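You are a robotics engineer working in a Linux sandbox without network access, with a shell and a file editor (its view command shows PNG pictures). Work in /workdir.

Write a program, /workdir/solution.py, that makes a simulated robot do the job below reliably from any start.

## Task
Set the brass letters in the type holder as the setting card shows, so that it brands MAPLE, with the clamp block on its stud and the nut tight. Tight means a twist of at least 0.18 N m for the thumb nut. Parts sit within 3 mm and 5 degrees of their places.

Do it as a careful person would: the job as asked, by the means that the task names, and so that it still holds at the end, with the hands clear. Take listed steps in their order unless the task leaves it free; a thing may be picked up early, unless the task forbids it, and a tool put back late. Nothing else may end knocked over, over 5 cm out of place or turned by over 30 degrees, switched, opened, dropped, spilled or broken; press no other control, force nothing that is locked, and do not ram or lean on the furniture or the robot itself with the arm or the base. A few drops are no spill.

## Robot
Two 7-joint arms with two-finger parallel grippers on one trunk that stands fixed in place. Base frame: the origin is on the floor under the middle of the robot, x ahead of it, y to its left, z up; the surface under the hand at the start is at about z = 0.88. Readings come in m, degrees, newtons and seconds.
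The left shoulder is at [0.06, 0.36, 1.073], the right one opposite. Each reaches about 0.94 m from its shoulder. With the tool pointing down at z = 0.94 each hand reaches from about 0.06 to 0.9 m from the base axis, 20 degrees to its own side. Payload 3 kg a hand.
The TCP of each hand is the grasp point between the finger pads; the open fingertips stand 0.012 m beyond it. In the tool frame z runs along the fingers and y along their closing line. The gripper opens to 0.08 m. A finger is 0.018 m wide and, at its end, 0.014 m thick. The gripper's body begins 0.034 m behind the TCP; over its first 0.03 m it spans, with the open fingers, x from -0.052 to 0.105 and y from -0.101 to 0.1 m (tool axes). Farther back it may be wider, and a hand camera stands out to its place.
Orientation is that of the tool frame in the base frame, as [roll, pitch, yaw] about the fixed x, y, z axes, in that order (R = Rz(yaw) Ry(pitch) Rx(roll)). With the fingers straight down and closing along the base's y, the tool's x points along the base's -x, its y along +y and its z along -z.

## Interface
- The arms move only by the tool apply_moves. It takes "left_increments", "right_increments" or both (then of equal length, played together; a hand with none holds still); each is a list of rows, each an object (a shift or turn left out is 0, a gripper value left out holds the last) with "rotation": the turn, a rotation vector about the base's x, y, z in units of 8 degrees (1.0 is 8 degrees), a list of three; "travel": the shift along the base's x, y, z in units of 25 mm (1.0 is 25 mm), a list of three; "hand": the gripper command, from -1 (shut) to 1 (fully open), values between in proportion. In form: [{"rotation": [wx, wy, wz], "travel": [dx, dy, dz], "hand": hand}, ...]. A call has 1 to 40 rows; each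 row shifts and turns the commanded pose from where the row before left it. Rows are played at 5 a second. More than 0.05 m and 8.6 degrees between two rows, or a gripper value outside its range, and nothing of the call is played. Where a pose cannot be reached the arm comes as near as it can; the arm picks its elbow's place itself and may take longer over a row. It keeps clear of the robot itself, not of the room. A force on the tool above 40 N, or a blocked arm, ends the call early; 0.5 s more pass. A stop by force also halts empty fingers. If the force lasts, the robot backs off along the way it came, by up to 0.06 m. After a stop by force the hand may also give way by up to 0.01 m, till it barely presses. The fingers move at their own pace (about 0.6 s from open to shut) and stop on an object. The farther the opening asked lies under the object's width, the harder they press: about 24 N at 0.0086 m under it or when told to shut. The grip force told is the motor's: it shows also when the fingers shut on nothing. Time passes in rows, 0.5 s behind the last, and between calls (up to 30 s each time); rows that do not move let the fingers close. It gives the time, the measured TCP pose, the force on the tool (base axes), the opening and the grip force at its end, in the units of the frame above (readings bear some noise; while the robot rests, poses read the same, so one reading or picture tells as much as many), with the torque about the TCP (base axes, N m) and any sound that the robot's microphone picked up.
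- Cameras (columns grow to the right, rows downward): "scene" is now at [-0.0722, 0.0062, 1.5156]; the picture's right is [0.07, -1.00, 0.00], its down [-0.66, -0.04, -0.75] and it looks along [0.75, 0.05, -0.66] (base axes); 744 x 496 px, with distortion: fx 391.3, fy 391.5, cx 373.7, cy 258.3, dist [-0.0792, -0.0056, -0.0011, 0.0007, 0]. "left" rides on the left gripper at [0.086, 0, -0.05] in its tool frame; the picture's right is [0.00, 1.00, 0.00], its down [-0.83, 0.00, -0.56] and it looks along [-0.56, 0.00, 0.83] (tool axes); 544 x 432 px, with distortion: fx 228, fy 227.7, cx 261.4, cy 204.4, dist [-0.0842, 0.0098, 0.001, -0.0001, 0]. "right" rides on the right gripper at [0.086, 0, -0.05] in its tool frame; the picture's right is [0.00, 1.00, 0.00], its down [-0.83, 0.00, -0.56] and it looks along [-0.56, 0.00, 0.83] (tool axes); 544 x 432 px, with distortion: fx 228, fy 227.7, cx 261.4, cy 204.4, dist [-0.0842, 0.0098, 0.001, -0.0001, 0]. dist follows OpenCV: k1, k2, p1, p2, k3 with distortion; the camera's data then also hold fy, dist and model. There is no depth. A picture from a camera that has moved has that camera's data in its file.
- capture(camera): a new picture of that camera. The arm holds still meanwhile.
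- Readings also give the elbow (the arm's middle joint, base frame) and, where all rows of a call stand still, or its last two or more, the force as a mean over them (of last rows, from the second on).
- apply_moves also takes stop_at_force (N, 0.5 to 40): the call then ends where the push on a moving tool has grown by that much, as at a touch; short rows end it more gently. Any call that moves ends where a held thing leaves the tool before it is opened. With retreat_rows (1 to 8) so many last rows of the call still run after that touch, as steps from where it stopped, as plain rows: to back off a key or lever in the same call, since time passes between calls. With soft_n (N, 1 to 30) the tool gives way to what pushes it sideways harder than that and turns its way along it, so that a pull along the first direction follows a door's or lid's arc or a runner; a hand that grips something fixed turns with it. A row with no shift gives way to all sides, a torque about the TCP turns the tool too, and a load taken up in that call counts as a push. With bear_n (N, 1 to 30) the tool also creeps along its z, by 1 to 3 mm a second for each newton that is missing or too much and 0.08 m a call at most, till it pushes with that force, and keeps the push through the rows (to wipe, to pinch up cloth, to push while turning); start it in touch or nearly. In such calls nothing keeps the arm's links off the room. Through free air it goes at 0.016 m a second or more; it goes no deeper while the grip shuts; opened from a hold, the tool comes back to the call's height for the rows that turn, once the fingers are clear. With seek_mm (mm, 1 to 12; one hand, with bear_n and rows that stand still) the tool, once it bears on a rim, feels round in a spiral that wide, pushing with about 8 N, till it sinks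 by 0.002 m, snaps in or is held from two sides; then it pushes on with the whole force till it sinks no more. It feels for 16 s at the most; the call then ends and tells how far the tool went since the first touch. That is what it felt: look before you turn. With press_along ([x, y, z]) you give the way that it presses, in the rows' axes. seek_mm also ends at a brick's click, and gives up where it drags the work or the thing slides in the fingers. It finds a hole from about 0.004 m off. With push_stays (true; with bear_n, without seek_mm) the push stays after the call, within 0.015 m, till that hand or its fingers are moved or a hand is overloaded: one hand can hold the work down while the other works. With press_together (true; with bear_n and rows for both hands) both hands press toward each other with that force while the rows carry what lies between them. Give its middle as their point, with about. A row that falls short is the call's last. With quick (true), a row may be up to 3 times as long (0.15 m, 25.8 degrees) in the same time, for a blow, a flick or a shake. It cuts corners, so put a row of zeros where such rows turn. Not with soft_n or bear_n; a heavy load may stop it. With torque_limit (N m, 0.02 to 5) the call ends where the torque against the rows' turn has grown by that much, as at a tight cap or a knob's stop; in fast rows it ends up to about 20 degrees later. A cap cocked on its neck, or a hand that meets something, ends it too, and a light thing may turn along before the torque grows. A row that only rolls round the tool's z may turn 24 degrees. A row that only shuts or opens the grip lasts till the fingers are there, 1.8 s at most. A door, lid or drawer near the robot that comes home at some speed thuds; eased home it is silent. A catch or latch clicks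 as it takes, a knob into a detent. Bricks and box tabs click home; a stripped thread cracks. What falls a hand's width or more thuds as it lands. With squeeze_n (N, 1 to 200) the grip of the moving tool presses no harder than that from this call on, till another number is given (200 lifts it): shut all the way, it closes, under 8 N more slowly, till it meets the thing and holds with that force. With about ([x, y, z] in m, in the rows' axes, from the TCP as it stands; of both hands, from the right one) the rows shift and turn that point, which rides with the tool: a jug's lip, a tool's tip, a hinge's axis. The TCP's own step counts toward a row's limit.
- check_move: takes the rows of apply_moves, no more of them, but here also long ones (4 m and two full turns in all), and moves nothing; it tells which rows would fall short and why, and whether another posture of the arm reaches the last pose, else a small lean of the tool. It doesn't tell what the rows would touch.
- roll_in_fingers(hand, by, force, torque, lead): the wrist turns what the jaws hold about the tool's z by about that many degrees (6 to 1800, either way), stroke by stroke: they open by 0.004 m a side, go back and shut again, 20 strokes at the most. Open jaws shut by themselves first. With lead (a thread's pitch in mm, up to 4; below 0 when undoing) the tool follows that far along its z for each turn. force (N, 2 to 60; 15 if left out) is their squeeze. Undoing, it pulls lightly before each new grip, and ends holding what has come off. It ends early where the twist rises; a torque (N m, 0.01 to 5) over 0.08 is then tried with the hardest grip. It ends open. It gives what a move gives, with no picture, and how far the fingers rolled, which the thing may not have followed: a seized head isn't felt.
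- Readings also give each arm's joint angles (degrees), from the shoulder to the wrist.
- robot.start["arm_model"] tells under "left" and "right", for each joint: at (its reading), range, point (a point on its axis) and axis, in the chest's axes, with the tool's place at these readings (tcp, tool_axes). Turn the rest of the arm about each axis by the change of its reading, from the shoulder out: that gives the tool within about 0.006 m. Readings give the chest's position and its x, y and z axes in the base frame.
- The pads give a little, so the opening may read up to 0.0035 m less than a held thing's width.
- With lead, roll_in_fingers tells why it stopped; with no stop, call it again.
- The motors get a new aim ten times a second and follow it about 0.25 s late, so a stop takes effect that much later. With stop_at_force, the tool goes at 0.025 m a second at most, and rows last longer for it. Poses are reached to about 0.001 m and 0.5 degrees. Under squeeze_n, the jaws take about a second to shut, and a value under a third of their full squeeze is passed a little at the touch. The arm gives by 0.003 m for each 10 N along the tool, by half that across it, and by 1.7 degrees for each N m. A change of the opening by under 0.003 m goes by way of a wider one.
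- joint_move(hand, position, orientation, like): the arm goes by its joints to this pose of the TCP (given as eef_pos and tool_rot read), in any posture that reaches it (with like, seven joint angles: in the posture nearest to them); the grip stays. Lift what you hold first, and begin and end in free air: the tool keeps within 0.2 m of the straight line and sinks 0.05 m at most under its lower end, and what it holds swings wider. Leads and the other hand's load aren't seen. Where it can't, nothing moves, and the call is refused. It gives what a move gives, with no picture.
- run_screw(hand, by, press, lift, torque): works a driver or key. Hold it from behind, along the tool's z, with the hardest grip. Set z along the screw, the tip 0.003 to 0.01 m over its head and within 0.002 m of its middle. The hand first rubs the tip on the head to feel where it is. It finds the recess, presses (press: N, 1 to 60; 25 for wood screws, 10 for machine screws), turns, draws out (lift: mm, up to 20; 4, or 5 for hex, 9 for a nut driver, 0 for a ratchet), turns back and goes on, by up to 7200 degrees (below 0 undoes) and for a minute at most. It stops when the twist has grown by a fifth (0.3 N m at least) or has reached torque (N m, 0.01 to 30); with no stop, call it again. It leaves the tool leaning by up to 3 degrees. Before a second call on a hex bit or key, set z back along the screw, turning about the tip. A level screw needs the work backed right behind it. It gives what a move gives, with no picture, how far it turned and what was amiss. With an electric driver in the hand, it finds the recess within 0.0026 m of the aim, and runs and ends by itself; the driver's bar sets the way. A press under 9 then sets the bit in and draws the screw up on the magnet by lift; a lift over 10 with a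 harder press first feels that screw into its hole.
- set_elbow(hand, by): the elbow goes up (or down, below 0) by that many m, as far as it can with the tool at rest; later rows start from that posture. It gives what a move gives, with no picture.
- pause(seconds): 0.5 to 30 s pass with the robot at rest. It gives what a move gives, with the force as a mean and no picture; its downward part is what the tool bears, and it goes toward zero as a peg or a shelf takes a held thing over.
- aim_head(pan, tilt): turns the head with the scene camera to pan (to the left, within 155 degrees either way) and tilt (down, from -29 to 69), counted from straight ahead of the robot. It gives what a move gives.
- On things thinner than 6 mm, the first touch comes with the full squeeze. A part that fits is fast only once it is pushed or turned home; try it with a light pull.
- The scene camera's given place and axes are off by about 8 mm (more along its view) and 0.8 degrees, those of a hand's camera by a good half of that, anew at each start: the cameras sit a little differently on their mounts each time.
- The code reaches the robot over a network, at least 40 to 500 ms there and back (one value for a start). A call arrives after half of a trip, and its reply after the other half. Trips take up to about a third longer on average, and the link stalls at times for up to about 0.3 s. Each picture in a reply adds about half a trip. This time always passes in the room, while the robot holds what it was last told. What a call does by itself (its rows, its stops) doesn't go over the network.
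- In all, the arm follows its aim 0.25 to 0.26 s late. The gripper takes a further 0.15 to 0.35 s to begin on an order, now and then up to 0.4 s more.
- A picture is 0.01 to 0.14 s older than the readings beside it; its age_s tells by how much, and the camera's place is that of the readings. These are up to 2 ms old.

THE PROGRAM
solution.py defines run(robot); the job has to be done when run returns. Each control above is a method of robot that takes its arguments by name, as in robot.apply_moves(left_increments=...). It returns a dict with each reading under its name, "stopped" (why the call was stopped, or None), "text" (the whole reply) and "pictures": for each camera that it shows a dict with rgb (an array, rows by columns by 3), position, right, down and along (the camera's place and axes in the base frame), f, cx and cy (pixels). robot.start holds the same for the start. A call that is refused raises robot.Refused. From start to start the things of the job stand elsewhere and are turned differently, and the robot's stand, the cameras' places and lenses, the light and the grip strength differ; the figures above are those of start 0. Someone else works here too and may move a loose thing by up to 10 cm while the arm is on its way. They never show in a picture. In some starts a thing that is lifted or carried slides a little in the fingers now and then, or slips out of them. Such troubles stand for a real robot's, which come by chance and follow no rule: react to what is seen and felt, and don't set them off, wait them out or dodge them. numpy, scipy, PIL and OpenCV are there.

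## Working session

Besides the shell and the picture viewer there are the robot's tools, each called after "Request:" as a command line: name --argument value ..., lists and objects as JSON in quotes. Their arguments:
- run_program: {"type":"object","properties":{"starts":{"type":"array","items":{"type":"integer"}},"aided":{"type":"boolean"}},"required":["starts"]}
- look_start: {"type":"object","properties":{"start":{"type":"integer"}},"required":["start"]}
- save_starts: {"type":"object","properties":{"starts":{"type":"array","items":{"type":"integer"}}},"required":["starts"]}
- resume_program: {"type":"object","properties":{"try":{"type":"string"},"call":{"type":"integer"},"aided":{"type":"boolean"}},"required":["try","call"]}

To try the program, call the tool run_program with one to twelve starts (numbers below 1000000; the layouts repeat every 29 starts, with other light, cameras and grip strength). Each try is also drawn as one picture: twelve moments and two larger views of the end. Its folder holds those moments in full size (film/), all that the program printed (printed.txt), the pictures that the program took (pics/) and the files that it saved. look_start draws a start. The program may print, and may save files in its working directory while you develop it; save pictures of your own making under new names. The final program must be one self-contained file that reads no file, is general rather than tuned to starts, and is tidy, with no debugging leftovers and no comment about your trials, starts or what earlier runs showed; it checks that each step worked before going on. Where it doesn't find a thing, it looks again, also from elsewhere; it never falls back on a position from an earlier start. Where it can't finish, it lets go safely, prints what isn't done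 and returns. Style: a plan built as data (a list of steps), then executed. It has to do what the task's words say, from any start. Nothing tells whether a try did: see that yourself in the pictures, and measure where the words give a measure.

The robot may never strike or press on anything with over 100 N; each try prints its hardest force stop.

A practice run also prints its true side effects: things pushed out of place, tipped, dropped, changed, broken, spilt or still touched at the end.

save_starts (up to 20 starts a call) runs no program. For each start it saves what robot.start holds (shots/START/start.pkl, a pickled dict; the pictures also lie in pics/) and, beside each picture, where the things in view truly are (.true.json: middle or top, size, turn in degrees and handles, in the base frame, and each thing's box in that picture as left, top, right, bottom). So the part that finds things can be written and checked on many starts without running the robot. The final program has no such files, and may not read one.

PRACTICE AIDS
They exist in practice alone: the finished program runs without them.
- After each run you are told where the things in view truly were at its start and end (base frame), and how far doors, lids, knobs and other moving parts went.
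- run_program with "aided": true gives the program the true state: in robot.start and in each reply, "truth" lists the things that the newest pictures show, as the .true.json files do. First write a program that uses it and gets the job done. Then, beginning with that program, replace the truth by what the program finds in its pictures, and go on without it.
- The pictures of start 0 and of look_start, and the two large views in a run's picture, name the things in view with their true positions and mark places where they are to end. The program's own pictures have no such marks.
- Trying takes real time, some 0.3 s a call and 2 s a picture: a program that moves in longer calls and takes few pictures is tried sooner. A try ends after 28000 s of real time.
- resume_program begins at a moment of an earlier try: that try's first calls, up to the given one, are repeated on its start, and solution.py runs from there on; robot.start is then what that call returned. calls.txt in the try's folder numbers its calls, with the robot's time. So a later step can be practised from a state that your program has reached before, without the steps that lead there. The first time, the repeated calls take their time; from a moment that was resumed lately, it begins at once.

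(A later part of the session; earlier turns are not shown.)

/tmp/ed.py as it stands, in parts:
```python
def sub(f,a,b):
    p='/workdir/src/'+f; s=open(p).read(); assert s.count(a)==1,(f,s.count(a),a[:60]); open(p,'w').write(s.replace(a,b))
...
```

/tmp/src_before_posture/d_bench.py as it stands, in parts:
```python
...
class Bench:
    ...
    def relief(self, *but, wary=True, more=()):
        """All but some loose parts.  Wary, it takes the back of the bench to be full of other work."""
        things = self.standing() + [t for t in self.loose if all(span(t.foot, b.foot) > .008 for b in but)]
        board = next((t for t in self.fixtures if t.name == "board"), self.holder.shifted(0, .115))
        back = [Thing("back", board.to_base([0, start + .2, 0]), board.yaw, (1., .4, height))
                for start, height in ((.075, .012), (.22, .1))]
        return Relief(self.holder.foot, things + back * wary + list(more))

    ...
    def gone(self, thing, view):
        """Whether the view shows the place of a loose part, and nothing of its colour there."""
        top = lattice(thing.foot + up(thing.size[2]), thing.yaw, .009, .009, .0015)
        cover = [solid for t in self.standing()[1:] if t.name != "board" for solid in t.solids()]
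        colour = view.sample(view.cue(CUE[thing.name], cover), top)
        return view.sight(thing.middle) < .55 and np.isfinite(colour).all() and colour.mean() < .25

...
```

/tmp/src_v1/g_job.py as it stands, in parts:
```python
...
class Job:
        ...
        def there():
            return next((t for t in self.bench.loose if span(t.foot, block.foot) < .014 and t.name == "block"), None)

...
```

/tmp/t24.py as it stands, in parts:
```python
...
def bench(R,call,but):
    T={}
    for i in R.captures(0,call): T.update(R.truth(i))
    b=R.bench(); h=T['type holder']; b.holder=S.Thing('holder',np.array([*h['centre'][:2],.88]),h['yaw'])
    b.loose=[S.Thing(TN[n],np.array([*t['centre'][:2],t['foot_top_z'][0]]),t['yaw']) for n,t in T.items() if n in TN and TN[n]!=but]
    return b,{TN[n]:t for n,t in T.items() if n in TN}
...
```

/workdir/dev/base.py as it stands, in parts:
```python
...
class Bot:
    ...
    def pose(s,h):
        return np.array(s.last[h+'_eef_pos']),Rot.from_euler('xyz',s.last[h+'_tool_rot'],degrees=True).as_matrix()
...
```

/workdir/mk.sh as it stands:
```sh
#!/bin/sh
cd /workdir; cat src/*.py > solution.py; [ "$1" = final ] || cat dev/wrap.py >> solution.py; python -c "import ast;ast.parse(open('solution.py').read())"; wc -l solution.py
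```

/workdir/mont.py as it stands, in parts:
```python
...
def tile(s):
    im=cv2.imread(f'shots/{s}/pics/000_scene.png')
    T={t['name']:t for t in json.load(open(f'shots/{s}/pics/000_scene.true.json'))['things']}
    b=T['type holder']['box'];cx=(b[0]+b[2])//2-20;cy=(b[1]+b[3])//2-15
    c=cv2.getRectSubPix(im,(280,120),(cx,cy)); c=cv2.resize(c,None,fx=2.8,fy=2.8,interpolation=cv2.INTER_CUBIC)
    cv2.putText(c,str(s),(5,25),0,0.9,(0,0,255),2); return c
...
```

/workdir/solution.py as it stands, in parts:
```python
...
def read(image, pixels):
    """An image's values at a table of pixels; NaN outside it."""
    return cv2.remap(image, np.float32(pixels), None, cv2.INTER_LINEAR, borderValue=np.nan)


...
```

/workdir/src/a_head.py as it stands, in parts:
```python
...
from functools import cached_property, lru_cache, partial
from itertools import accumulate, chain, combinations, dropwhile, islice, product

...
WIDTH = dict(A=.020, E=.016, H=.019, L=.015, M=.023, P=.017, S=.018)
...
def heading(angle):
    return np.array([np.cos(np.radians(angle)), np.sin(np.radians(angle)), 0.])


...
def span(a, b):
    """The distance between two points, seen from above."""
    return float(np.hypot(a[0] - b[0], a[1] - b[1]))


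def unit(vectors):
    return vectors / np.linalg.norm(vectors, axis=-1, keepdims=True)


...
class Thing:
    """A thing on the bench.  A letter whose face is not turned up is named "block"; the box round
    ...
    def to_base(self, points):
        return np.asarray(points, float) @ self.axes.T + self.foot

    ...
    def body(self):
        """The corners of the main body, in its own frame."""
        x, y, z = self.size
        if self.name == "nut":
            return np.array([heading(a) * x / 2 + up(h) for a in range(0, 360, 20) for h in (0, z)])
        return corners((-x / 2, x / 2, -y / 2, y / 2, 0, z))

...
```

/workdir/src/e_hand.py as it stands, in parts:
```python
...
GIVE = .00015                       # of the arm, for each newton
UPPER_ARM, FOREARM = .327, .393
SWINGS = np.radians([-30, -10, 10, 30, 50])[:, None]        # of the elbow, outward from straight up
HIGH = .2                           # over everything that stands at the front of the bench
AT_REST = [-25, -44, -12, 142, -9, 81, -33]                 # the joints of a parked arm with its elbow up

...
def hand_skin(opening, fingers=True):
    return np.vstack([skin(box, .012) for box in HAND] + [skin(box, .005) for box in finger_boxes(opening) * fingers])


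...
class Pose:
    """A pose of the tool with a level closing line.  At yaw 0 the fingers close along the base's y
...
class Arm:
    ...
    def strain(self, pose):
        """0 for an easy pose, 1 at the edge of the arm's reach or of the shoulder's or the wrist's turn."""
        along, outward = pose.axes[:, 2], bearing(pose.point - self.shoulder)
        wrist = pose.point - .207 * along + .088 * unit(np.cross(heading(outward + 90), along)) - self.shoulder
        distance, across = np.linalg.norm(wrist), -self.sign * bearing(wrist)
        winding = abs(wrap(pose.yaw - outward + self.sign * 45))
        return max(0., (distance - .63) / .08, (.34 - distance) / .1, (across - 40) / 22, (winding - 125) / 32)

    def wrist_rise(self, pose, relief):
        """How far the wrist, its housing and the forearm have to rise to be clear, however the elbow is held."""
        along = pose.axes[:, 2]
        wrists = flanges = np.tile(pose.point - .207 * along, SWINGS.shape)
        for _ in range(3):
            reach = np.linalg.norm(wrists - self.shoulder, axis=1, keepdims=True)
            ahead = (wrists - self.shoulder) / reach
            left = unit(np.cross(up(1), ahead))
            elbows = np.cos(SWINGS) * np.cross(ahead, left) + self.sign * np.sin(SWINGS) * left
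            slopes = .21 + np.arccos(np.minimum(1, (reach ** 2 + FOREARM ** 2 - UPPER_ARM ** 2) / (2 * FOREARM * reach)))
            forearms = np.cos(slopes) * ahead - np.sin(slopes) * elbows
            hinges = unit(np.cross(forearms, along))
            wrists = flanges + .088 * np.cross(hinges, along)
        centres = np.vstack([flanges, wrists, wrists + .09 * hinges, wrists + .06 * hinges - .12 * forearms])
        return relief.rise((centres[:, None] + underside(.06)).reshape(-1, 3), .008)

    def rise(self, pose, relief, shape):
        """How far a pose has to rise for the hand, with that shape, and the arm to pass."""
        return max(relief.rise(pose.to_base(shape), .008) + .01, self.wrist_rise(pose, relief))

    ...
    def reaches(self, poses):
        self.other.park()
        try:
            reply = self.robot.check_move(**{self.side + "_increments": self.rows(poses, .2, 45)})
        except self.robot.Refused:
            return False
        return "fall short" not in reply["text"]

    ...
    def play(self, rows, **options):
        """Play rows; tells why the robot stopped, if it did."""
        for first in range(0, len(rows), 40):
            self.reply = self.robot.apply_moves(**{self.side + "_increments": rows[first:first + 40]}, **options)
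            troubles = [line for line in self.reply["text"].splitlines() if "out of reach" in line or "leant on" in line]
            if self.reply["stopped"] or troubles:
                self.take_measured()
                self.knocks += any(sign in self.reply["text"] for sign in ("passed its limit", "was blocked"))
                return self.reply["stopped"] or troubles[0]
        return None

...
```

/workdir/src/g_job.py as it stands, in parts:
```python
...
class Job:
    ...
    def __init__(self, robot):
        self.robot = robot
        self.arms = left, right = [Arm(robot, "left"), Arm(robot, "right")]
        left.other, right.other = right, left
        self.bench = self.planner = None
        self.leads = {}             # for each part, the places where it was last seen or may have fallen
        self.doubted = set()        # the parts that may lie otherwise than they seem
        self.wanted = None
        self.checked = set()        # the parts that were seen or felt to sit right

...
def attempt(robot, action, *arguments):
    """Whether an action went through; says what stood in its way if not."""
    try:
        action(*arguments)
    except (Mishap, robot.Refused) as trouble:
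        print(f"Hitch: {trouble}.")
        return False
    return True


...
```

```bash
cd /workdir; cat src/b_view.py src/c_find.py
```

```text
# ---------------------------------------------------------------- pictures

def ramp(values, low, high):
    return np.clip((values - low) / (high - low), 0, 1).astype(np.float32)


def read(image, pixels):
    """An image's values at a table of pixels; NaN outside it."""
    return cv2.remap(image, np.float32(pixels), None, cv2.INTER_LINEAR, borderValue=np.nan)


class View:
    """A picture with its camera.  `hidden` are convex parts of the robot that stand in it."""

    def __init__(self, picture, hidden=()):
        self.rgb = np.asarray(picture["rgb"], np.uint8)
        self.origin = np.array(picture["position"], float)
        axes = np.array([picture["right"], picture["down"], picture["along"]], float).T
        self.axes = Rotation.from_matrix(axes).as_matrix()
        self.focal = np.array([picture["f"], picture.get("fy", picture["f"])], float)
        self.centre = np.array([picture["cx"], picture["cy"]], float)
        self.dist = np.array(picture.get("dist", np.zeros(5)), float)
        self.hand = self.mask(hidden, 5)

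    def correct(self, error):
        self.origin = self.origin + self.axes @ error[:3]
        self.axes = self.axes @ Rotation.from_rotvec(error[3:]).as_matrix()

    def project(self, points):
        """The pixels of points; far outside the picture for those that the lens does not cover."""
        local = (np.asarray(points, float) - self.origin) @ self.axes
        depth = np.maximum(local[..., 2], np.hypot(local[..., 0], local[..., 1]) / 4)
        x, y = local[..., 0] / depth, local[..., 1] / depth
        k1, k2, p1, p2, k3 = self.dist
        r = np.minimum(x * x + y * y, 3.)
        gain = 1 + r * (k1 + r * (k2 + r * k3))
        bent = np.stack([x * gain + 2 * p1 * x * y + p2 * (r + 2 * x * x),
                         y * gain + 2 * p2 * x * y + p1 * (r + 2 * y * y)], -1)
        return bent * self.focal + self.centre

    def rays(self, pixels):
        """The directions of pixels, in the camera's own axes."""
        bent = (np.asarray(pixels, float) - self.centre) / self.focal
        flat = cv2.undistortPointsIter(bent.reshape(-1, 1, 2), np.eye(3), self.dist, None, None,
                                       (3, 40, 1e-9)).reshape(-1, 2)
        return np.c_[flat, np.ones(len(flat))]

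    def sample(self, image, points):
        return read(image, self.project(points))

    def through(self, point, z):
        """Where the line of sight through a point meets the level z."""
        line = point - self.origin
        return self.origin + line * (z - self.origin[2]) / line[2]

    def sight(self, point):
        """The camera's distance from a point, counted larger where it looks at it aslant."""
        line = self.origin - point
        return float(line @ line / max(line[2], 1e-3))

    def outline(self, solid):
        """The outline of a convex solid in the picture, its edges bent by the lens."""
        flat = (solid - self.origin) @ self.axes
        flat = flat[:, :2] / np.maximum(flat[:, 2:], 1e-3)
        ring = solid[cv2.convexHull(flat.astype(np.float32), returnPoints=False)[:, 0]]
        shares = np.arange(8)[:, None] / 8
        edges = ring[:, None] + (np.roll(ring, -1, 0) - ring)[:, None] * shares
        return self.project(edges.reshape(-1, 3))

    def mask(self, solids, grow=0):
        """The pixels that the solids cover."""
        image = np.zeros(self.rgb.shape[:2], np.uint8)
        for solid in solids:
            cv2.fillPoly(image, [np.int32(self.outline(solid) * 16)], 1, shift=4)
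        return cv2.dilate(image, disc(grow)) > 0

    @cached_property
    def cues(self):
        """How much each pixel looks like each material, taking the bench top as white."""
        logs = np.log(cv2.GaussianBlur(self.rgb.astype(np.float32), (0, 0), .6) + 8)
        top = logs[:int(.6 * len(logs)):3, ::3].reshape(-1, 3)
        pale = top[(abs(top[:, 1] - top[:, 2] - .12) < .2) & (top[:, 0] > top[:, 2] - .05)]
        pale = pale if len(pale) > 100 else top
        red, green, blue = np.moveaxis(
            logs - np.median(pale[pale[:, 1] >= np.median(pale[:, 1])], 0), -1, 0)
        yellow, cold = green - blue, blue - red
        dim, brass = ramp(green, -.35, -.65), ramp(yellow, .06, .26)
        grey = ramp(cold, .04, .16) * ramp(cold, .6, .45)
        light, rich = np.exp((red + green) / 2), ramp(yellow, .2, .4)
        cues = dict(light=light, brass=brass, rich=rich, ink=ramp(light, .45, .3) * (1 - rich),
                    iron=grey * dim, steel=grey * (1 - dim), blue=ramp(cold, .4, .7),
                    dull=ramp(green, -.15, -.4) * ramp(yellow, .35, .15) * ramp(cold, .6, .45),
                    wood=dim * (1 - brass) * ramp(red - green, .03, .08),
                    bare=ramp(abs(yellow), .15, .09) * ramp(abs(cold), .2, .12))
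        return {name: np.where(self.hand, np.nan, cue).astype(np.float32) for name, cue in cues.items()}

    def slopes(self, blur):
        """How the brightness and the hue change along the rows and down the columns, per pixel."""
        logs = np.log(self.rgb.astype(np.float32) + 8)
        both = cv2.GaussianBlur(np.dstack([logs[..., :2].mean(2), logs[..., 1] - logs[..., 2]]), (0, 0), blur)
        return np.where(self.hand[..., None], np.float32(np.nan), np.dstack(np.gradient(both, axis=(1, 0))))

    def cue(self, name, without=()):
        """A cue, blanked (NaN) where the hand or the given solids stand in the picture."""
        return np.where(self.mask(without, 2), np.float32(np.nan), self.cues[name])

    def shows(self, thing):
        return bool(np.isfinite(self.sample(self.cues["light"], thing.solids()[0][None])).all())


@lru_cache(None)
def disc(radius):
    return cv2.getStructuringElement(cv2.MORPH_ELLIPSE, (2 * radius + 1, 2 * radius + 1))


def lattice(centre, yaw, half_x, half_y, step):
    """Level points around a centre: columns run along the yaw, rows across it."""
    x = np.arange(-round(half_x / step), round(half_x / step) + 1) * step
    y = np.arange(-round(half_y / step), round(half_y / step) + 1) * step
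    return centre + x[None, :, None] * heading(yaw) + y[:, None, None] * heading(yaw + 90)


# ---------------------------------------------------------------- finding things in pictures

CUE = dict(holder="brass", base="iron", board="wood", card="brass", vice="blue", scale="steel", clamp="steel",
           nut="iron", block="brass", **dict.fromkeys(WIDTH, "brass"))
LETTER_SURE, PART_SURE, BLOCK_SURE, STRAY_SURE = .75, .45, .58, .68    # least scores of a fit that is believed
CARD_FRAME = np.array([(x, y, z) for x in (-.07, .07) for y, z in ((-.037, .011), (-.014, .034))])


def coloured(thing):
    """The corners of that convex part of a thing which has the colour of its cue."""
    body = thing.body()
    if thing.name in ("clamp", "nut"):
        body = body[body[:, 2] > 0]
    special = dict(holder=corners(CHANNEL), card=CARD_FRAME, vice=body * [1, 1, .55])
    return special.get(thing.name, body)


def contrast(thing, views, images, reach):
    """The step of the cue across a thing's outline, at points all round it; NaN where hidden."""
    solid, steps = thing.to_base(coloured(thing)), []
    for view, image in zip(views, images):
        ring = view.outline(solid)
        ring = np.vstack([ring, ring[:1]])
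        way = np.r_[0, np.cumsum(np.hypot(*np.diff(ring, axis=0).T))]
        even = np.linspace(0, way[-1], 120 if thing.size[0] < .1 else 360, endpoint=False)
        ring = np.c_[np.interp(even, way, ring[:, 0]), np.interp(even, way, ring[:, 1])]
        along = np.roll(ring, -1, 0) - np.roll(ring, 1, 0)
        outward = along[:, ::-1] * [1, -1] / (np.hypot(*along.T)[:, None] + 1e-9)
        offsets = np.array([-1, -.6, -.25, .25, .6, 1]) * reach
        values = read(image, ring[:, None] + outward[:, None] * offsets[:, None])
        steps.append(values[:, :3].mean(1) - values[:, 3:].mean(1))
    return np.concatenate(steps)


def climb(score, steps):
    """The changes, of about the size of the steps, that make a score greatest."""
    count = len(steps)
    best = minimize(lambda x: -score(x * steps), np.zeros(count), method="Nelder-Mead", options=dict(
        initial_simplex=np.vstack([np.zeros(count), np.eye(count)]) - 1 / (count + 1),
        xatol=.02, fatol=1e-3, maxfev=90 * count))
    return best.x * steps


def fit_outline(thing, views, without=(), reaches=(6, 2), vary=Thing.shifted, steps=None):
    """Move a thing till its outline lies on the edges of its colour, from coarse to fine."""
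    images = [view.cue(CUE[thing.name], without) for view in views]
    steps = np.array(steps or (.0006, .0006, .07 / thing.size[0]))
    for reach in reaches:
        def score(change):
            return np.nansum(contrast(vary(thing, *change), views, images, reach)) / 120
        thing = vary(thing, *climb(lambda c: score(c) - 2e-4 * np.sum((c / steps) ** 2), steps * reach))
    seen = contrast(thing, views, images, 3)
    return replace(thing, score=float(np.nansum(seen) / max(np.isfinite(seen).sum(), .35 * len(seen))),
                   sight=min(view.sight(thing.middle) for view in views))


def mosaic(views, images, points):
    """The mean of the images at points, over the views that show them; NaN where none does."""
    values = np.array([view.sample(image, points) for view, image in zip(views, images)])
    count = np.isfinite(values).sum(0)
    return np.where(count, np.nansum(values, 0) / np.maximum(count, 1), np.nan).astype(np.float32)


def patches(name, views, centre, radius, count, without=(), yaws=None):
    """Rough poses at which the pictures hold a patch of that thing's colour, size and shape."""
    part = coloured(Thing(name, np.zeros(3), 0))
    middle, extent = (part.min(0) + part.max(0)) / 2, np.ptp(part, axis=0)[:2]
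    step = .004 if extent[0] > .1 else .002
    inner = tuple(int(e / step) | 1 for e in extent)
    outer = tuple(n + 6 for n in inner)
    share = np.prod(inner) / np.prod(outer)
    images = [view.cue(CUE[name], without) for view in views]
    found = []
    for yaw in yaws or range(0, 180, dict(nut=180, clamp=15).get(name, 5)):
        points = lattice(np.r_[centre[:2], TABLE + middle[2]], yaw, radius, radius, step)
        level = np.nan_to_num(mosaic(views, images, points), nan=.15)
        level = cv2.morphologyEx(level, cv2.MORPH_CLOSE, disc(4 if name == "card" else 2))
        inside = cv2.blur(level, inner)
        score = inside - (cv2.blur(level, outer) - share * inside) / (1 - share)
        peaks = (score == cv2.dilate(score, disc(5))) & (score > .25)
        found += [Thing(name, np.r_[point[:2], TABLE], yaw, score=float(value))
                  for point, value in zip(points[peaks], score[peaks]) if span(point, centre) < radius]
    best = []
    for thing in sorted(found, key=lambda t: -t.score):
        if len(best) < count and all(span(thing.foot, b.foot) > extent[0] / 2 for b in best):
            best.append(thing)
    return best


def facing(thing):
    """A thing that looks the same both ways round, turned so that its y leads away from the robot."""
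    return thing if thing.axes[:, 1] @ thing.foot > 0 else replace(thing, yaw=wrap(thing.yaw + 180))


def darkness(thing, views, rows):
    """How dark grey the pictures show the darkest of some rows of points of a thing."""
    values = mosaic(views, [view.cues["iron"] for view in views], thing.to_base(rows))
    return float(np.nan_to_num(values).mean(1).max())


def find_holder(views, centre, radius):
    """The brass channel with the dark base along its sides, or None."""
    ledges = [[(x, y, BASE) for x in np.linspace(-.07, .07, 15)] for y in (-.028, .028)]
    fits = [fit_outline(facing(rough), views) for rough in patches("holder", views, centre, radius, 6)]
    fits = [replace(fit, score=min(fit.score, darkness(fit, views, ledges))) for fit in fits]
    return max((fit for fit in fits if fit.score > .4), key=lambda t: t.score, default=None)


def stud_ahead(holder, views):
    """The holder turned so that its x points to the end of the channel where the stud stands."""
    def stud(h):
        head = lattice(h.to_base([STUD, 0, STUD_TOP - .003]), h.yaw, .002, .002, .001)
        return 1 - np.nan_to_num(mosaic(views, [v.cues["brass"] for v in views], head), nan=1).mean()
    return max((holder, replace(holder, yaw=wrap(holder.yaw + 180))), key=stud)


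def find_fixture(name, views, holder):
    """The board, the card, the vice or the scale, which stand near the holder and roughly square to it; or None."""
    printed_nut = [[(x, -.0255, .0225) for x in np.linspace(.041, .053, 5)]]
    fits, yaws = [], [holder.yaw + turn for turn in range(-40, 41, 5)]
    for rough in patches(name, views, holder.foot, .42, 6 if name == "card" else 2, holder.solids(), yaws):
        rough = rough.shifted(0, -coloured(rough)[:, 1].mean())
        fit = fit_outline(rough, views, holder.solids(), (12, 6, 3))
        if fit.score > .15 and (name != "card" or darkness(fit, views, printed_nut) > .3):
            fits.append(fit)
    return max(fits, key=lambda t: t.score, default=None)


@lru_cache(None)
def glyph(letter, step):
    """A letter's face as the pictures show it: 1 on the brass, 0 on the strokes."""
    fine = 1e-4
    half = np.array([round((size / 2 - .001) / step) for size in (WIDTH[letter], DEPTH)])
    scale = round(step / fine)
    image = np.full((2 * half[::-1] + 1) * scale, 255, np.uint8)
    for stroke in STROKES[letter]:
        line = np.array(stroke) * [WIDTH[letter] / 2 - .0035, .0075] / fine + (half + .5) * scale - .5
        cv2.polylines(image, [np.int32(np.round(line))], False, 0, 27)
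    image = cv2.GaussianBlur(np.float32(image) / 255, (0, 0), 5)
    return cv2.resize(image, tuple(2 * half + 1), interpolation=cv2.INTER_AREA)


def face_points(letter, step=.0005):
    rows, columns = glyph(letter.name, step).shape
    return letter.to_base(lattice(up(BODY + RELIEF / 2), 0, columns // 2 * step, rows // 2 * step, step))


def likeness(letter, view):
    """How well the picture shows this letter's face at its pose, from -1 to 1."""
    seen, model = view.sample(view.cues["light"], face_points(letter)), glyph(letter.name, .0005)
    shown = np.isfinite(seen)
    if shown.mean() < .7:
        return 0.
    seen, model = seen[shown] - seen[shown].mean(), model[shown] - model[shown].mean()
    return float(seen @ model / (np.linalg.norm(seen) * np.linalg.norm(model) + 1e-9))


def fit_face(letter, view, vary=Thing.shifted, steps=(.001, .001, 4)):
    letter = vary(letter, *climb(lambda c: likeness(vary(letter, *c), view), np.array(steps)))
    brass = view.sample(view.cues["brass"], face_points(letter))[glyph(letter.name, .0005) > .9]
    score = likeness(letter, view) * min(1., 2 * float(np.nan_to_num(brass, nan=.5).mean()))
    return replace(letter, score=score, sight=view.sight(letter.middle))


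def read_faces(view, foot, radius, names=tuple(WIDTH)):
    """The standing letters that fit best within a radius of this foot."""
    step, tries = .0008, {}
    for yaw in range(0, 360, 10):
        points = lattice(foot + up(BODY + RELIEF / 2), yaw, radius + .011, radius + .011, step)
        seen = np.nan_to_num(view.sample(view.cues["light"], points), nan=.8)
        for name in names:
            model = glyph(name, step)
            _, score, _, (column, row) = cv2.minMaxLoc(cv2.matchTemplate(seen, model, cv2.TM_CCOEFF_NORMED))
            if name not in tries or score > tries[name].score:
                at = points[row + model.shape[0] // 2, column + model.shape[1] // 2]
                tries[name] = Thing(name, np.r_[at[:2], foot[2]], wrap(yaw), score=score)
    best = sorted(tries.values(), key=lambda t: -t.score)[:3]
    return [fit_face(letter, view) for letter in best if letter.score > max(.6, best[0].score - .12)]


def stands_out(letter, view, brass):
    """Whether the brass ends where this letter's body ends, as far as that is to be seen."""
    steps = contrast(letter, [view], [brass], 3)
    return np.nansum(steps) >= .3 * np.isfinite(steps).sum()


def resized(block, dx, dy, dyaw, *growth):
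    size = np.array(block.size) + np.r_[growth, np.zeros(3 - len(growth))]
    return replace(block.shifted(dx, dy, dyaw), size=tuple(np.clip(size, .014, .028)))


def fit_block(foot, views, without):
    """The brass box of about a letter's size that fits the pictures best near this foot."""
    rough = [fit_outline(Thing("block", foot, yaw, (.022, .021, .020)), views, without, (5,))
             for yaw in (0, 30, 60)]
    steps = (.0006, .0006, 3, .001, .001) + (.001,) * (len(views) > 1)
    return fit_outline(max(rough, key=lambda t: t.score), views, without, (4, 2), resized, steps)


def engraving(block, views):
    """The share of black strokes on the side at a block's x; None where no view shows that side."""
    x, y, z = block.size
    side = block.to_base([[(x / 2 + .001, across, high) for across in np.linspace(.003 - y / 2, y / 2 - .003, 15)]
                          for high in np.linspace(.003, z - .003, 15)])

    def frontal(view):
        line = view.origin - block.middle
        return line @ block.axes[:, 0] / np.linalg.norm(line)

    view = max(views, key=frontal)
    ink = view.sample(view.cues["ink"], side)
    return float(ink.mean()) if frontal(view) > .33 and np.isfinite(ink).all() else None


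def turned_to_face(block, views):
    """The block with its x pointing to the side to be turned up, where the views tell which: the side
    that bears its face or, if it stands on its face, a narrow one."""
    x, y, z = block.size
    ways = [replace(block, yaw=wrap(block.yaw + 90 * k), size=(y, x, z) if k % 2 else (x, y, z), face=True)
            for k in range(4)]
    ways = [(engraving(way, views), way) for way in ways if way.size[0] > max(x, y) - .0035]
    seen = [(share, way) for share, way in ways if share is not None and share > .18]
    unseen = [way for share, way in ways if share is None]
    if seen or len(unseen) == 1 and z < BODY - .001:
        way = max(seen, key=lambda pair: pair[0])[1] if seen else unseen[0]
        return replace(way, size=(BODY, *way.size[1:]))
    return max((way for _, way in ways), key=lambda way: way.size[0]) if z > BODY - .001 else block


def brass_spots(view, without):
    """The middles of the letter-sized brass patches in a view, the richest in colour first."""
    points = lattice(np.r_[view.origin[:2], TABLE + .018], 0, .3, .3, .002)
    brass, rich = (cv2.GaussianBlur(np.nan_to_num(view.sample(view.cue(name, without), points)), (0, 0), 3.5)
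                   for name in ("brass", "rich"))
    level = brass + .3 * rich
    peaks = np.argwhere((level == cv2.dilate(level, disc(4))) & (brass > .4) & (rich > .08))
    return [points[r, c] for r, c in sorted(peaks, key=lambda peak: -rich[tuple(peak)])]


def hole_depth(part, view):
    """How much darker than its rim the hole of the clamp block or the nut is, from 0 to 1."""
    hole = np.array([CLAMP_HOLE if part.name == "clamp" else 0, 0, part.size[2]])
    ring = np.array([heading(angle) for angle in range(0, 360, 20)])
    rings = part.to_base(hole + ring * np.array([.0012, .0024, .0044, .006])[:, None, None])
    light = np.nan_to_num(view.sample(view.cues["light"], rings), nan=1)
    return float(1 - light[:2].mean() / light[2:].mean())


def fit_part(part, view, without=()):
    """The clamp block or the nut fitted to the picture; the score counts its outline and its hole."""
    part = fit_outline(part, [view], without, (5, 2))
    if part.name == "nut":
        part = part.shifted(*climb(lambda c: hole_depth(part.shifted(*c), view), np.array([.002, .002])))
    else:
        part = max((part, part.shifted(0, 0, 180)), key=lambda t: hole_depth(t, view))
    return replace(part, yaw=wrap(part.yaw), score=min(part.score, 2 * hole_depth(part, view)))


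def refit(thing, view, without=()):
    """A letter, the clamp block or the nut fitted anew near its pose; None if it is not there."""
    if thing.name in WIDTH:
        fit = fit_face(thing, view)
        if fit.score < LETTER_SURE:
            fit = max([fit] + read_faces(view, thing.foot, .012, [thing.name]), key=lambda t: t.score)
        return fit if fit.score > LETTER_SURE else None
    fit = fit_part(thing, view, without)
    return fit if fit.score > .6 * PART_SURE else None


@lru_cache(None)
def wireframe(name):
    """Points on a part's edges, from its middle; the edges' directions; and the normals of the faces at them."""
    half, axes = np.array(SIZE[name]) / 2, np.eye(3)
    if name == "nut":
        rings = ((.0125, half[2], 1, 1), (.0125, COLLAR[1] - half[2], -1, 1), (COLLAR[0], -half[2], -1, 0),
                 (.0028, half[2], 1, 0), (.0028, -half[2], -1, 0))
        rows = [(heading(angle) * radius + up(z), heading(angle + 90), heading(angle) * rim, up(side))
                for radius, z, side, rim in rings for angle in range(0, 360, 20 if radius > .005 else 60)]
    else:
        rows = [((a * share + b * m + c * n) * half, a, b * m, c * n)
                for a, b, c in (np.roll(axes, k, 0) for k in range(3))
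                for m, n, share in product((-1, 1), (-1, 1), (-.8, -.3, .3, .8))]
    return np.array(rows).transpose(1, 0, 2)


def tint(name, view):
    """Where a picture has the colours of a part, seen from any side."""
    cues = ("brass", "ink") if name in WIDTH else ("steel", "dull") if name == "clamp" else ("iron", "ink")
    return sum(view.cues[cue] for cue in cues).clip(0, 1)


def edge_match(name, middles, turns, views, slopes, relief):
    """For many poses of a part, how well the pictures show its edges and its colour, from 0 to 1."""
    offsets, along, *normals = wireframe(name)[:, None] @ turns.as_matrix().transpose(0, 2, 1)
    points = middles[:, None] + offsets
    bare = relief.top(points, .002) < points[..., 2] + .002
    logs, counts = [], []
    for view, slope in zip(views, slopes):
        lines, pixels = view.origin - points, view.project(points)
        way = view.project(points + .001 * along) - pixels
        way /= np.linalg.norm(way, axis=-1, keepdims=True) + 1e-9
        right, down = np.split(read(slope, pixels), 2, -1)
        across, lengthwise = (np.linalg.norm(right * x + down * y, axis=-1)
                              for x, y in ((way[..., 1:], -way[..., :1]), (way[..., :1], way[..., 1:])))
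        shown = bare & np.isfinite(across) & (np.maximum(*((lines * normal).sum(-1) for normal in normals)) > 0)
        inner = middles[:, None] + .6 * offsets[:, ::3] + up(.002)
        colour = np.nan_to_num(view.sample(tint(name, view), inner), nan=.8).mean(1)
        counts.append(shown.sum(1) + 1e-3)
        logs.append(np.log(np.where(shown, np.clip(across - lengthwise, 0, 1), 0).sum(1) / counts[-1] * colour + .05))
    return np.exp(np.average(logs, 0, counts)) * np.minimum(1, np.sum(counts, 0) / (18 * len(views)))


def find_tumbled(name, views, centre, relief):
    """The middle, the turn and the score of the best pose of a part that lies anyhow near a point.
    Many random poses that rest on the relief are scored, and the best ones varied ever more finely."""
    random = np.random.default_rng(0)

    def resting(points, turns):
        clouds = points[:, None] + .88 * wireframe(name)[0] @ turns.as_matrix().transpose(0, 2, 1)
        return points + np.outer(relief.rise(clouds, 0) + .0012, up(1))

    spots = lattice(centre, 0, .075, .075, .002).reshape(-1, 3)
    spots[:, 2] = relief.top(spots) + min(SIZE[name]) / 2
    shares = np.nan_to_num(mosaic(views, [tint(name, view) for view in views], spots[None])[0]) ** 4 + 1e-9
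    count, batch = 48000, 4000
    leans = random.uniform(0, 90, count) * random.integers(0, 2, count)
    turns = (Rotation.from_euler("yz", np.c_[leans, random.uniform(0, 360, count)], degrees=True)
             * Rotation.create_group("O")[random.integers(0, 24, count)])
    middles = resting(random.choice(spots, count, p=shares / shares.sum()), turns)
    for blur, keep, spread in ((2.5, 400, .002), (2, 200, .0015), (1.5, 100, .001),
                               (1, 50, .0007), (1, 50, .0004), (1, 1, 0)):
        slopes = [view.slopes(blur) * blur / .06 for view in views]
        scores = np.concatenate([edge_match(name, middles[k:k + batch], turns[k:k + batch], views, slopes, relief)
                                 for k in range(0, len(middles), batch)])
        scores -= 50 * np.maximum(0, abs(middles - resting(middles, turns))[:, 2] - .002)
        best = np.repeat(np.argsort(-scores)[:keep], batch // keep)
        middles = middles[best] + random.normal(0, spread, (batch, 3))
        turns = Rotation.from_rotvec(random.normal(0, 60 * spread, (batch, 3))) * turns[best]
    return middles[0], turns[0].as_matrix(), scores.max()


def boxed(name, middle, axes):
    """The stray for a part in any pose: the level box round it, whose y is the best line for the fingers.
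    It has a face where the clamp block stands on edge or the nut's top does not look upward."""
    top = axes[:, 2]
    if name == "nut":
        yaw = bearing(top)
    else:
        yaw = bearing(axes[:, np.argmin(abs(axes[2]) - 2.5 * np.array(SIZE[name]))]) - 90
    box = Thing("stray", middle, yaw, (0, 0, 0), face=dict(nut=top[2], clamp=abs(top[2])).get(name, 1) < .4)
    points = wireframe(name)[0] if name == "nut" else Thing(name, np.zeros(3), 0).body() - up(SIZE[name][2] / 2)
    points = box.to_own(middle + points @ axes.T)
    low, high = points.min(0), points.max(0)
    return replace(box, foot=box.to_base([*(low + high)[:2] / 2, low[2]]), size=tuple(high - low))


def camera_error(views):
    """The shift and turn of a hand's camera that make its views of the bench top's grain agree."""
    sift, marks = cv2.SIFT_create(contrastThreshold=.008), []
    for view in views:
        middle = view.through(view.origin + view.axes @ [0, -.2, 1], TABLE)
        points = lattice(middle, 0, .24, .24, .0008)
        level = view.sample(view.cues["light"], points)
        shown = cv2.erode(np.uint8(np.isfinite(level)), disc(6))
        found, looks = sift.detectAndCompute(np.uint8(np.clip(np.nan_to_num(level, nan=1) * 180, 0, 255)), shown)
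        if len(found) > 10:
            at = points[0, 0] + np.array([(*mark.pt, 0) for mark in found]) * .0008
            marks.append((view, at, view.rays(view.project(at)), looks))
    pairs = []
    for (view_a, at_a, rays_a, looks_a), (view_b, at_b, rays_b, looks_b) in combinations(marks, 2):
        same = np.array([(m.queryIdx, m.trainIdx) for m, n in cv2.BFMatcher().knnMatch(looks_a, looks_b, k=2)
                         if m.distance < .7 * n.distance and span(at_a[m.queryIdx], at_b[m.trainIdx]) < .035])
        if len(same) > 5:
            pairs.append((view_a, rays_a[same[:, 0]], view_b, rays_b[same[:, 1]]))
    if len(pairs) < 4:
        raise Mishap("the hand's camera finds too little of the bench top again")

    def gaps(error):
        twist = Rotation.from_rotvec(error[3:]).as_matrix()

        def hit(view, rays):
            origin, lines = view.origin + view.axes @ error[:3], rays @ (view.axes @ twist).T
            return origin[:2] + lines[:, :2] * (TABLE - origin[2]) / lines[:, 2:]
        return np.concatenate([(hit(*pair[:2]) - hit(*pair[2:])).ravel() for pair in pairs]) * 1000

    error = np.zeros(6)
    for scale in (2, .7, .3):
        error = least_squares(gaps, error, loss="cauchy", f_scale=scale, x_scale=1e-3).x
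    if np.median(abs(gaps(error))) > 1 or np.linalg.norm(error[:3]) > .045:
        raise Mishap("the views of the hand's camera do not agree")
    return error
```

```bash
cd /workdir; ./mk.sh final; awk 'length>118{print FILENAME": "FNR": "length": "$0}' src/*.py; python - <<'E'
import ast,re,collections
s=open('/workdir/solution.py').read(); t=ast.parse(s)
names=set()
for n in ast.walk(t):
    if isinstance(n,(ast.FunctionDef,ast.ClassDef)): names.add(n.name)
    if isinstance(n,ast.alias): names.add(n.asname or n.name)
    if isinstance(n,ast.Attribute) and isinstance(n.ctx,ast.Store): names.add(n.attr)
for n in t.body:
    if isinstance(n,ast.Assign):
        for x in ast.walk(n.targets[0]):
            if isinstance(x,ast.Name): names.add(x.id)
print([n for n in names if len(re.findall(r'\b'+n+r'\b',s))<2])
for f in ast.walk(t):
    if isinstance(f,ast.FunctionDef):
        st={x.id for x in ast.walk(f) if isinstance(x,ast.Name) and isinstance(x.ctx,ast.Store)}|{a.arg for a in f.args.args}
        ld={x.id for x in ast.walk(f) if isinstance(x,ast.Name) and isinstance(x.ctx,ast.Load)}
        if st-ld-{'_','self'}: print(f.name,st-ld-{'_'})
E
grep -n "pitch\|\"dull\"\|\"rich\"\|\"blue\"" src/*.py | cut -c1-140
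```

```text
1944 solution.py
src/d_bench.py: 74: 119:         self.loose = [t for t in self.loose if span(t.foot, thing.foot) > .008 and not t.name == thing.name != "block"]
src/e_hand.py: 154: 121:             slopes = .21 + np.arccos(np.minimum(1, (reach ** 2 + FOREARM ** 2 - UPPER_ARM ** 2) / (2 * FOREARM * reach)))
src/e_hand.py: 188: 121:             troubles = [line for line in self.reply["text"].splitlines() if "out of reach" in line or "leant on" in line]
src/e_hand.py: 295: 119:         way = next((poses for poses in routes[:5] if self.reaches(poses[:-2:len(poses) // 12 + 1] + poses[-2:])), None)
src/f_grasp.py: 53: 121:     tips = higher + max(.003, thing.size[2] - (.011 if thing.name in WIDTH else .006 if thing.name == "clamp" else .015))
src/f_grasp.py: 158: 130:         tool = Pose(-np.r_[body.mean(0)[:2], min(body[:, 2].min(), tips) if thing.name == "stray" else body[:, 2].min()], 0, tilt)
src/f_grasp.py: 169: 119:             cloud = Thing(thing.name, np.zeros(3), yaw, thing.size).to_base(pose.to_base(hand_skin(round(opening, 3))))
src/f_grasp.py: 194: 119:                 cost = (grasp.cost + 2 * arm.strain(place) ** 2 + 3 * after ** 2 + 200 * max(0., needed - rooms[index])
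src/g_job.py: 229: 121:                 rival = any(span(t.foot, thing.foot) < .008 and t.name not in (thing.name, "block") for t in bench.loose)
src/g_job.py: 246: 121:         if bench.relief(thing, wary=False).rise(grasp.pose.to_base(hand_skin(round(grasp.opening - .002, 3))), 0) > .001:
src/g_job.py: 259: 119:         self.leads[self.wanted] = [point for point in self.leads.get(self.wanted, []) if span(point, thing.foot) > .02]
src/g_job.py: 378: 119:         """Shut the fingers on the nut on the stud, ready for a stroke; gives the grasp, or None if it is not there."""
['islice', '__post_init__']
src/a_head.py:100:    pitch: float = 0.               # about its own y, as it may hang in the fingers
src/a_head.py:111:        cp, sp, _ = heading(self.pitch)
src/c_find.py:4:CUE = dict(holder="brass", base="iron", board="wood", card="brass", vice="blue", scale="steel", clamp="steel",
src/c_find.py:235:                   for name in ("brass", "rich"))
src/c_find.py:289:    cues = ("brass", "ink") if name in WIDTH else ("steel", "dull") if name == "clamp" else ("iron", "ink")
```

```bash
cd /workdir; cp -r src /tmp/src_before_tidy; python - <<'E'
import sys; sys.path.insert(0,'/tmp')
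from ed import *
sub('a_head.py','dropwhile, islice, product','dropwhile, product')
sub('a_head.py','''    pitch: float = 0.               # about its own y, as it may hang in the fingers
''','')
sub('a_head.py','''        cp, sp, _ = heading(self.pitch)
        return np.array([[c * cp, -s, c * sp], [s * cp, c, s * sp], [-sp, 0, cp]])
''','''        return np.array([[c, -s, 0], [s, c, 0], [0, 0, 1]])
''')
sub('d_bench.py','''        self.loose = [t for t in self.loose if span(t.foot, thing.foot) > .008 and not t.name == thing.name != "block"]
''','''        self.loose = [t for t in self.loose
                      if span(t.foot, thing.foot) > .008 and (t.name != thing.name or t.name == "block")]
''')
sub('e_hand.py','''            slopes = .21 + np.arccos(np.minimum(1, (reach ** 2 + FOREARM ** 2 - UPPER_ARM ** 2) / (2 * FOREARM * reach)))
''','''            cosines = (reach ** 2 + FOREARM ** 2 - UPPER_ARM ** 2) / (2 * FOREARM * reach)
            slopes = CROOK + np.arccos(np.minimum(1, cosines))
''')
sub('e_hand.py','''UPPER_ARM, FOREARM = .327, .393
''','''UPPER_ARM, FOREARM = .327, .393
FLANGE, OFFSET = .207, .088         # the wrist lies so far behind the TCP, and so far off the tool's axis
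CROOK = np.radians(12)              # of the forearm, against the line from the elbow to the wrist
''')
sub('e_hand.py','pose.point - .207 * along + .088 * unit(','pose.point - FLANGE * along + OFFSET * unit(')
sub('e_hand.py','np.tile(pose.point - .207 * along,','np.tile(pose.point - FLANGE * along,')
sub('e_hand.py','flanges + .088 * np.cross','flanges + OFFSET * np.cross')
sub('e_hand.py','''            troubles = [line for line in self.reply["text"].splitlines() if "out of reach" in line or "leant on" in line]
''','''            text = self.reply["text"]
            troubles = [line for line in text.splitlines() if "out of reach" in line or "leant on" in line]
''')
sub('e_hand.py','''any(sign in self.reply["text"] for sign in ("passed its limit", "was blocked"))''','''"passed its limit" in text or "was blocked" in text''')
sub('e_hand.py','''        way = next((poses for poses in routes[:5] if self.reaches(poses[:-2:len(poses) // 12 + 1] + poses[-2:])), None)
''','''        way = next((poses for poses in routes[:5]
                    if self.reaches(poses[:-2:len(poses) // 12 + 1] + poses[-2:])), None)
''')
sub('f_grasp.py','''    tips = higher + max(.003, thing.size[2] - (.011 if thing.name in WIDTH else .006 if thing.name == "clamp" else .015))
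''','''    bite = .011 if thing.name in WIDTH else .006 if thing.name == "clamp" else .015
    tips = higher + max(.003, thing.size[2] - bite)
''')
sub('f_grasp.py','''        tool = Pose(-np.r_[body.mean(0)[:2], min(body[:, 2].min(), tips) if thing.name == "stray" else body[:, 2].min()], 0, tilt)
''','''        lowest = min(body[:, 2].min(), tips if thing.name == "stray" else np.inf)
        tool = Pose(-np.r_[body.mean(0)[:2], lowest], 0, tilt)
''')
sub('f_grasp.py','''            cloud = Thing(thing.name, np.zeros(3), yaw, thing.size).to_base(pose.to_base(hand_skin(round(opening, 3))))
''','''            cloud = replace(result, yaw=yaw).to_base(pose.to_base(hand_skin(round(opening, 3))))
''')
sub('f_grasp.py','''                cost = (grasp.cost + 2 * arm.strain(place) ** 2 + 3 * after ** 2 + 200 * max(0., needed - rooms[index])
''','''                cost = (grasp.cost + 2 * arm.strain(place) ** 2 + 3 * after ** 2
                        + 200 * max(0., needed - rooms[index])
''')
sub('g_job.py','''                rival = any(span(t.foot, thing.foot) < .008 and t.name not in (thing.name, "block") for t in bench.loose)
''','''                rival = any(span(t.foot, thing.foot) < .008 and t.name not in (thing.name, "block")
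                            for t in bench.loose)
''')
sub('g_job.py','''        if bench.relief(thing, wary=False).rise(grasp.pose.to_base(hand_skin(round(grasp.opening - .002, 3))), 0) > .001:
''','''        hand = grasp.pose.to_base(hand_skin(round(grasp.opening - .002, 3)))
        if bench.relief(thing, wary=False).rise(hand, 0) > .001:
''')
sub('g_job.py','''        self.leads[self.wanted] = [point for point in self.leads.get(self.wanted, []) if span(point, thing.foot) > .02]
''','''        self.leads[self.wanted] = [lead for lead in self.leads.get(self.wanted, []) if span(lead, thing.foot) > .02]
''')
sub('g_job.py','''ready for a stroke; gives the grasp, or None if it is not there."""''','''ready for a stroke; gives the grasp, or None if it is gone."""''')
sub('g_job.py','''    except (Mishap, robot.Refused) as trouble:''','''    except (Mishap, robot.Refused, ValueError, cv2.error) as trouble:''')
sub('g_job.py','''        self.wanted = None
''','''        self.wanted = None          # the part that is being fetched
''')
E
grep -n "Thing(" src/*.py | grep -v "score=\|face=" | awk -F'Thing' '{print $2}' | cut -c1-100 | tr '\n' '|' | cut -c1-1500; echo; awk 'length>118{print FILENAME": "FNR": "length}' src/*.py; sed -i 's/^_DROPS, _SEED = .*/_DROPS, _SEED = 2, 5/' dev/wrap.py; ./mk.sh; python /tmp/t8.py 0 9 8 4 2>&1 | tail -4
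```

```text
(name, np.zeros(3), 0))|("block", foot, yaw, (.022, .021, .020)), views, without, (5,))|(name, np.zeros(3), 0).body() - up(SIZE[name][2] / 2)|(name, foot, self.holder.yaw)|("back", board.to_base([0, start + .2, 0]), board.yaw, (1., .4, height))|(thing.name, np.zeros(3), 0, (thing.size[2], thing.size[1], BODY + RELIEF))|("room", thing.foot, 0, (.2, .2, .0012))|

2065 solution.py
9 E:l3 E:r1 L:l2B L:r4B(-15>57) L:r1 M:r2B(-15>-15) M:l1 clamp:l5(-15>-15) clamp:r1 24 s
8 E:l4 E:l2 L:r2B(-27>-27) L:r1 A:r2(15>15) A:r1 8 s
4 E:r3(27>27) E:r4B(-25>55) E:r2 L:l4(15>15) L:r2 P:l5(15>15) P:l2 M:r3(-25>55) M:r1 clamp:r1(15>15) clamp:r1 18 s
```

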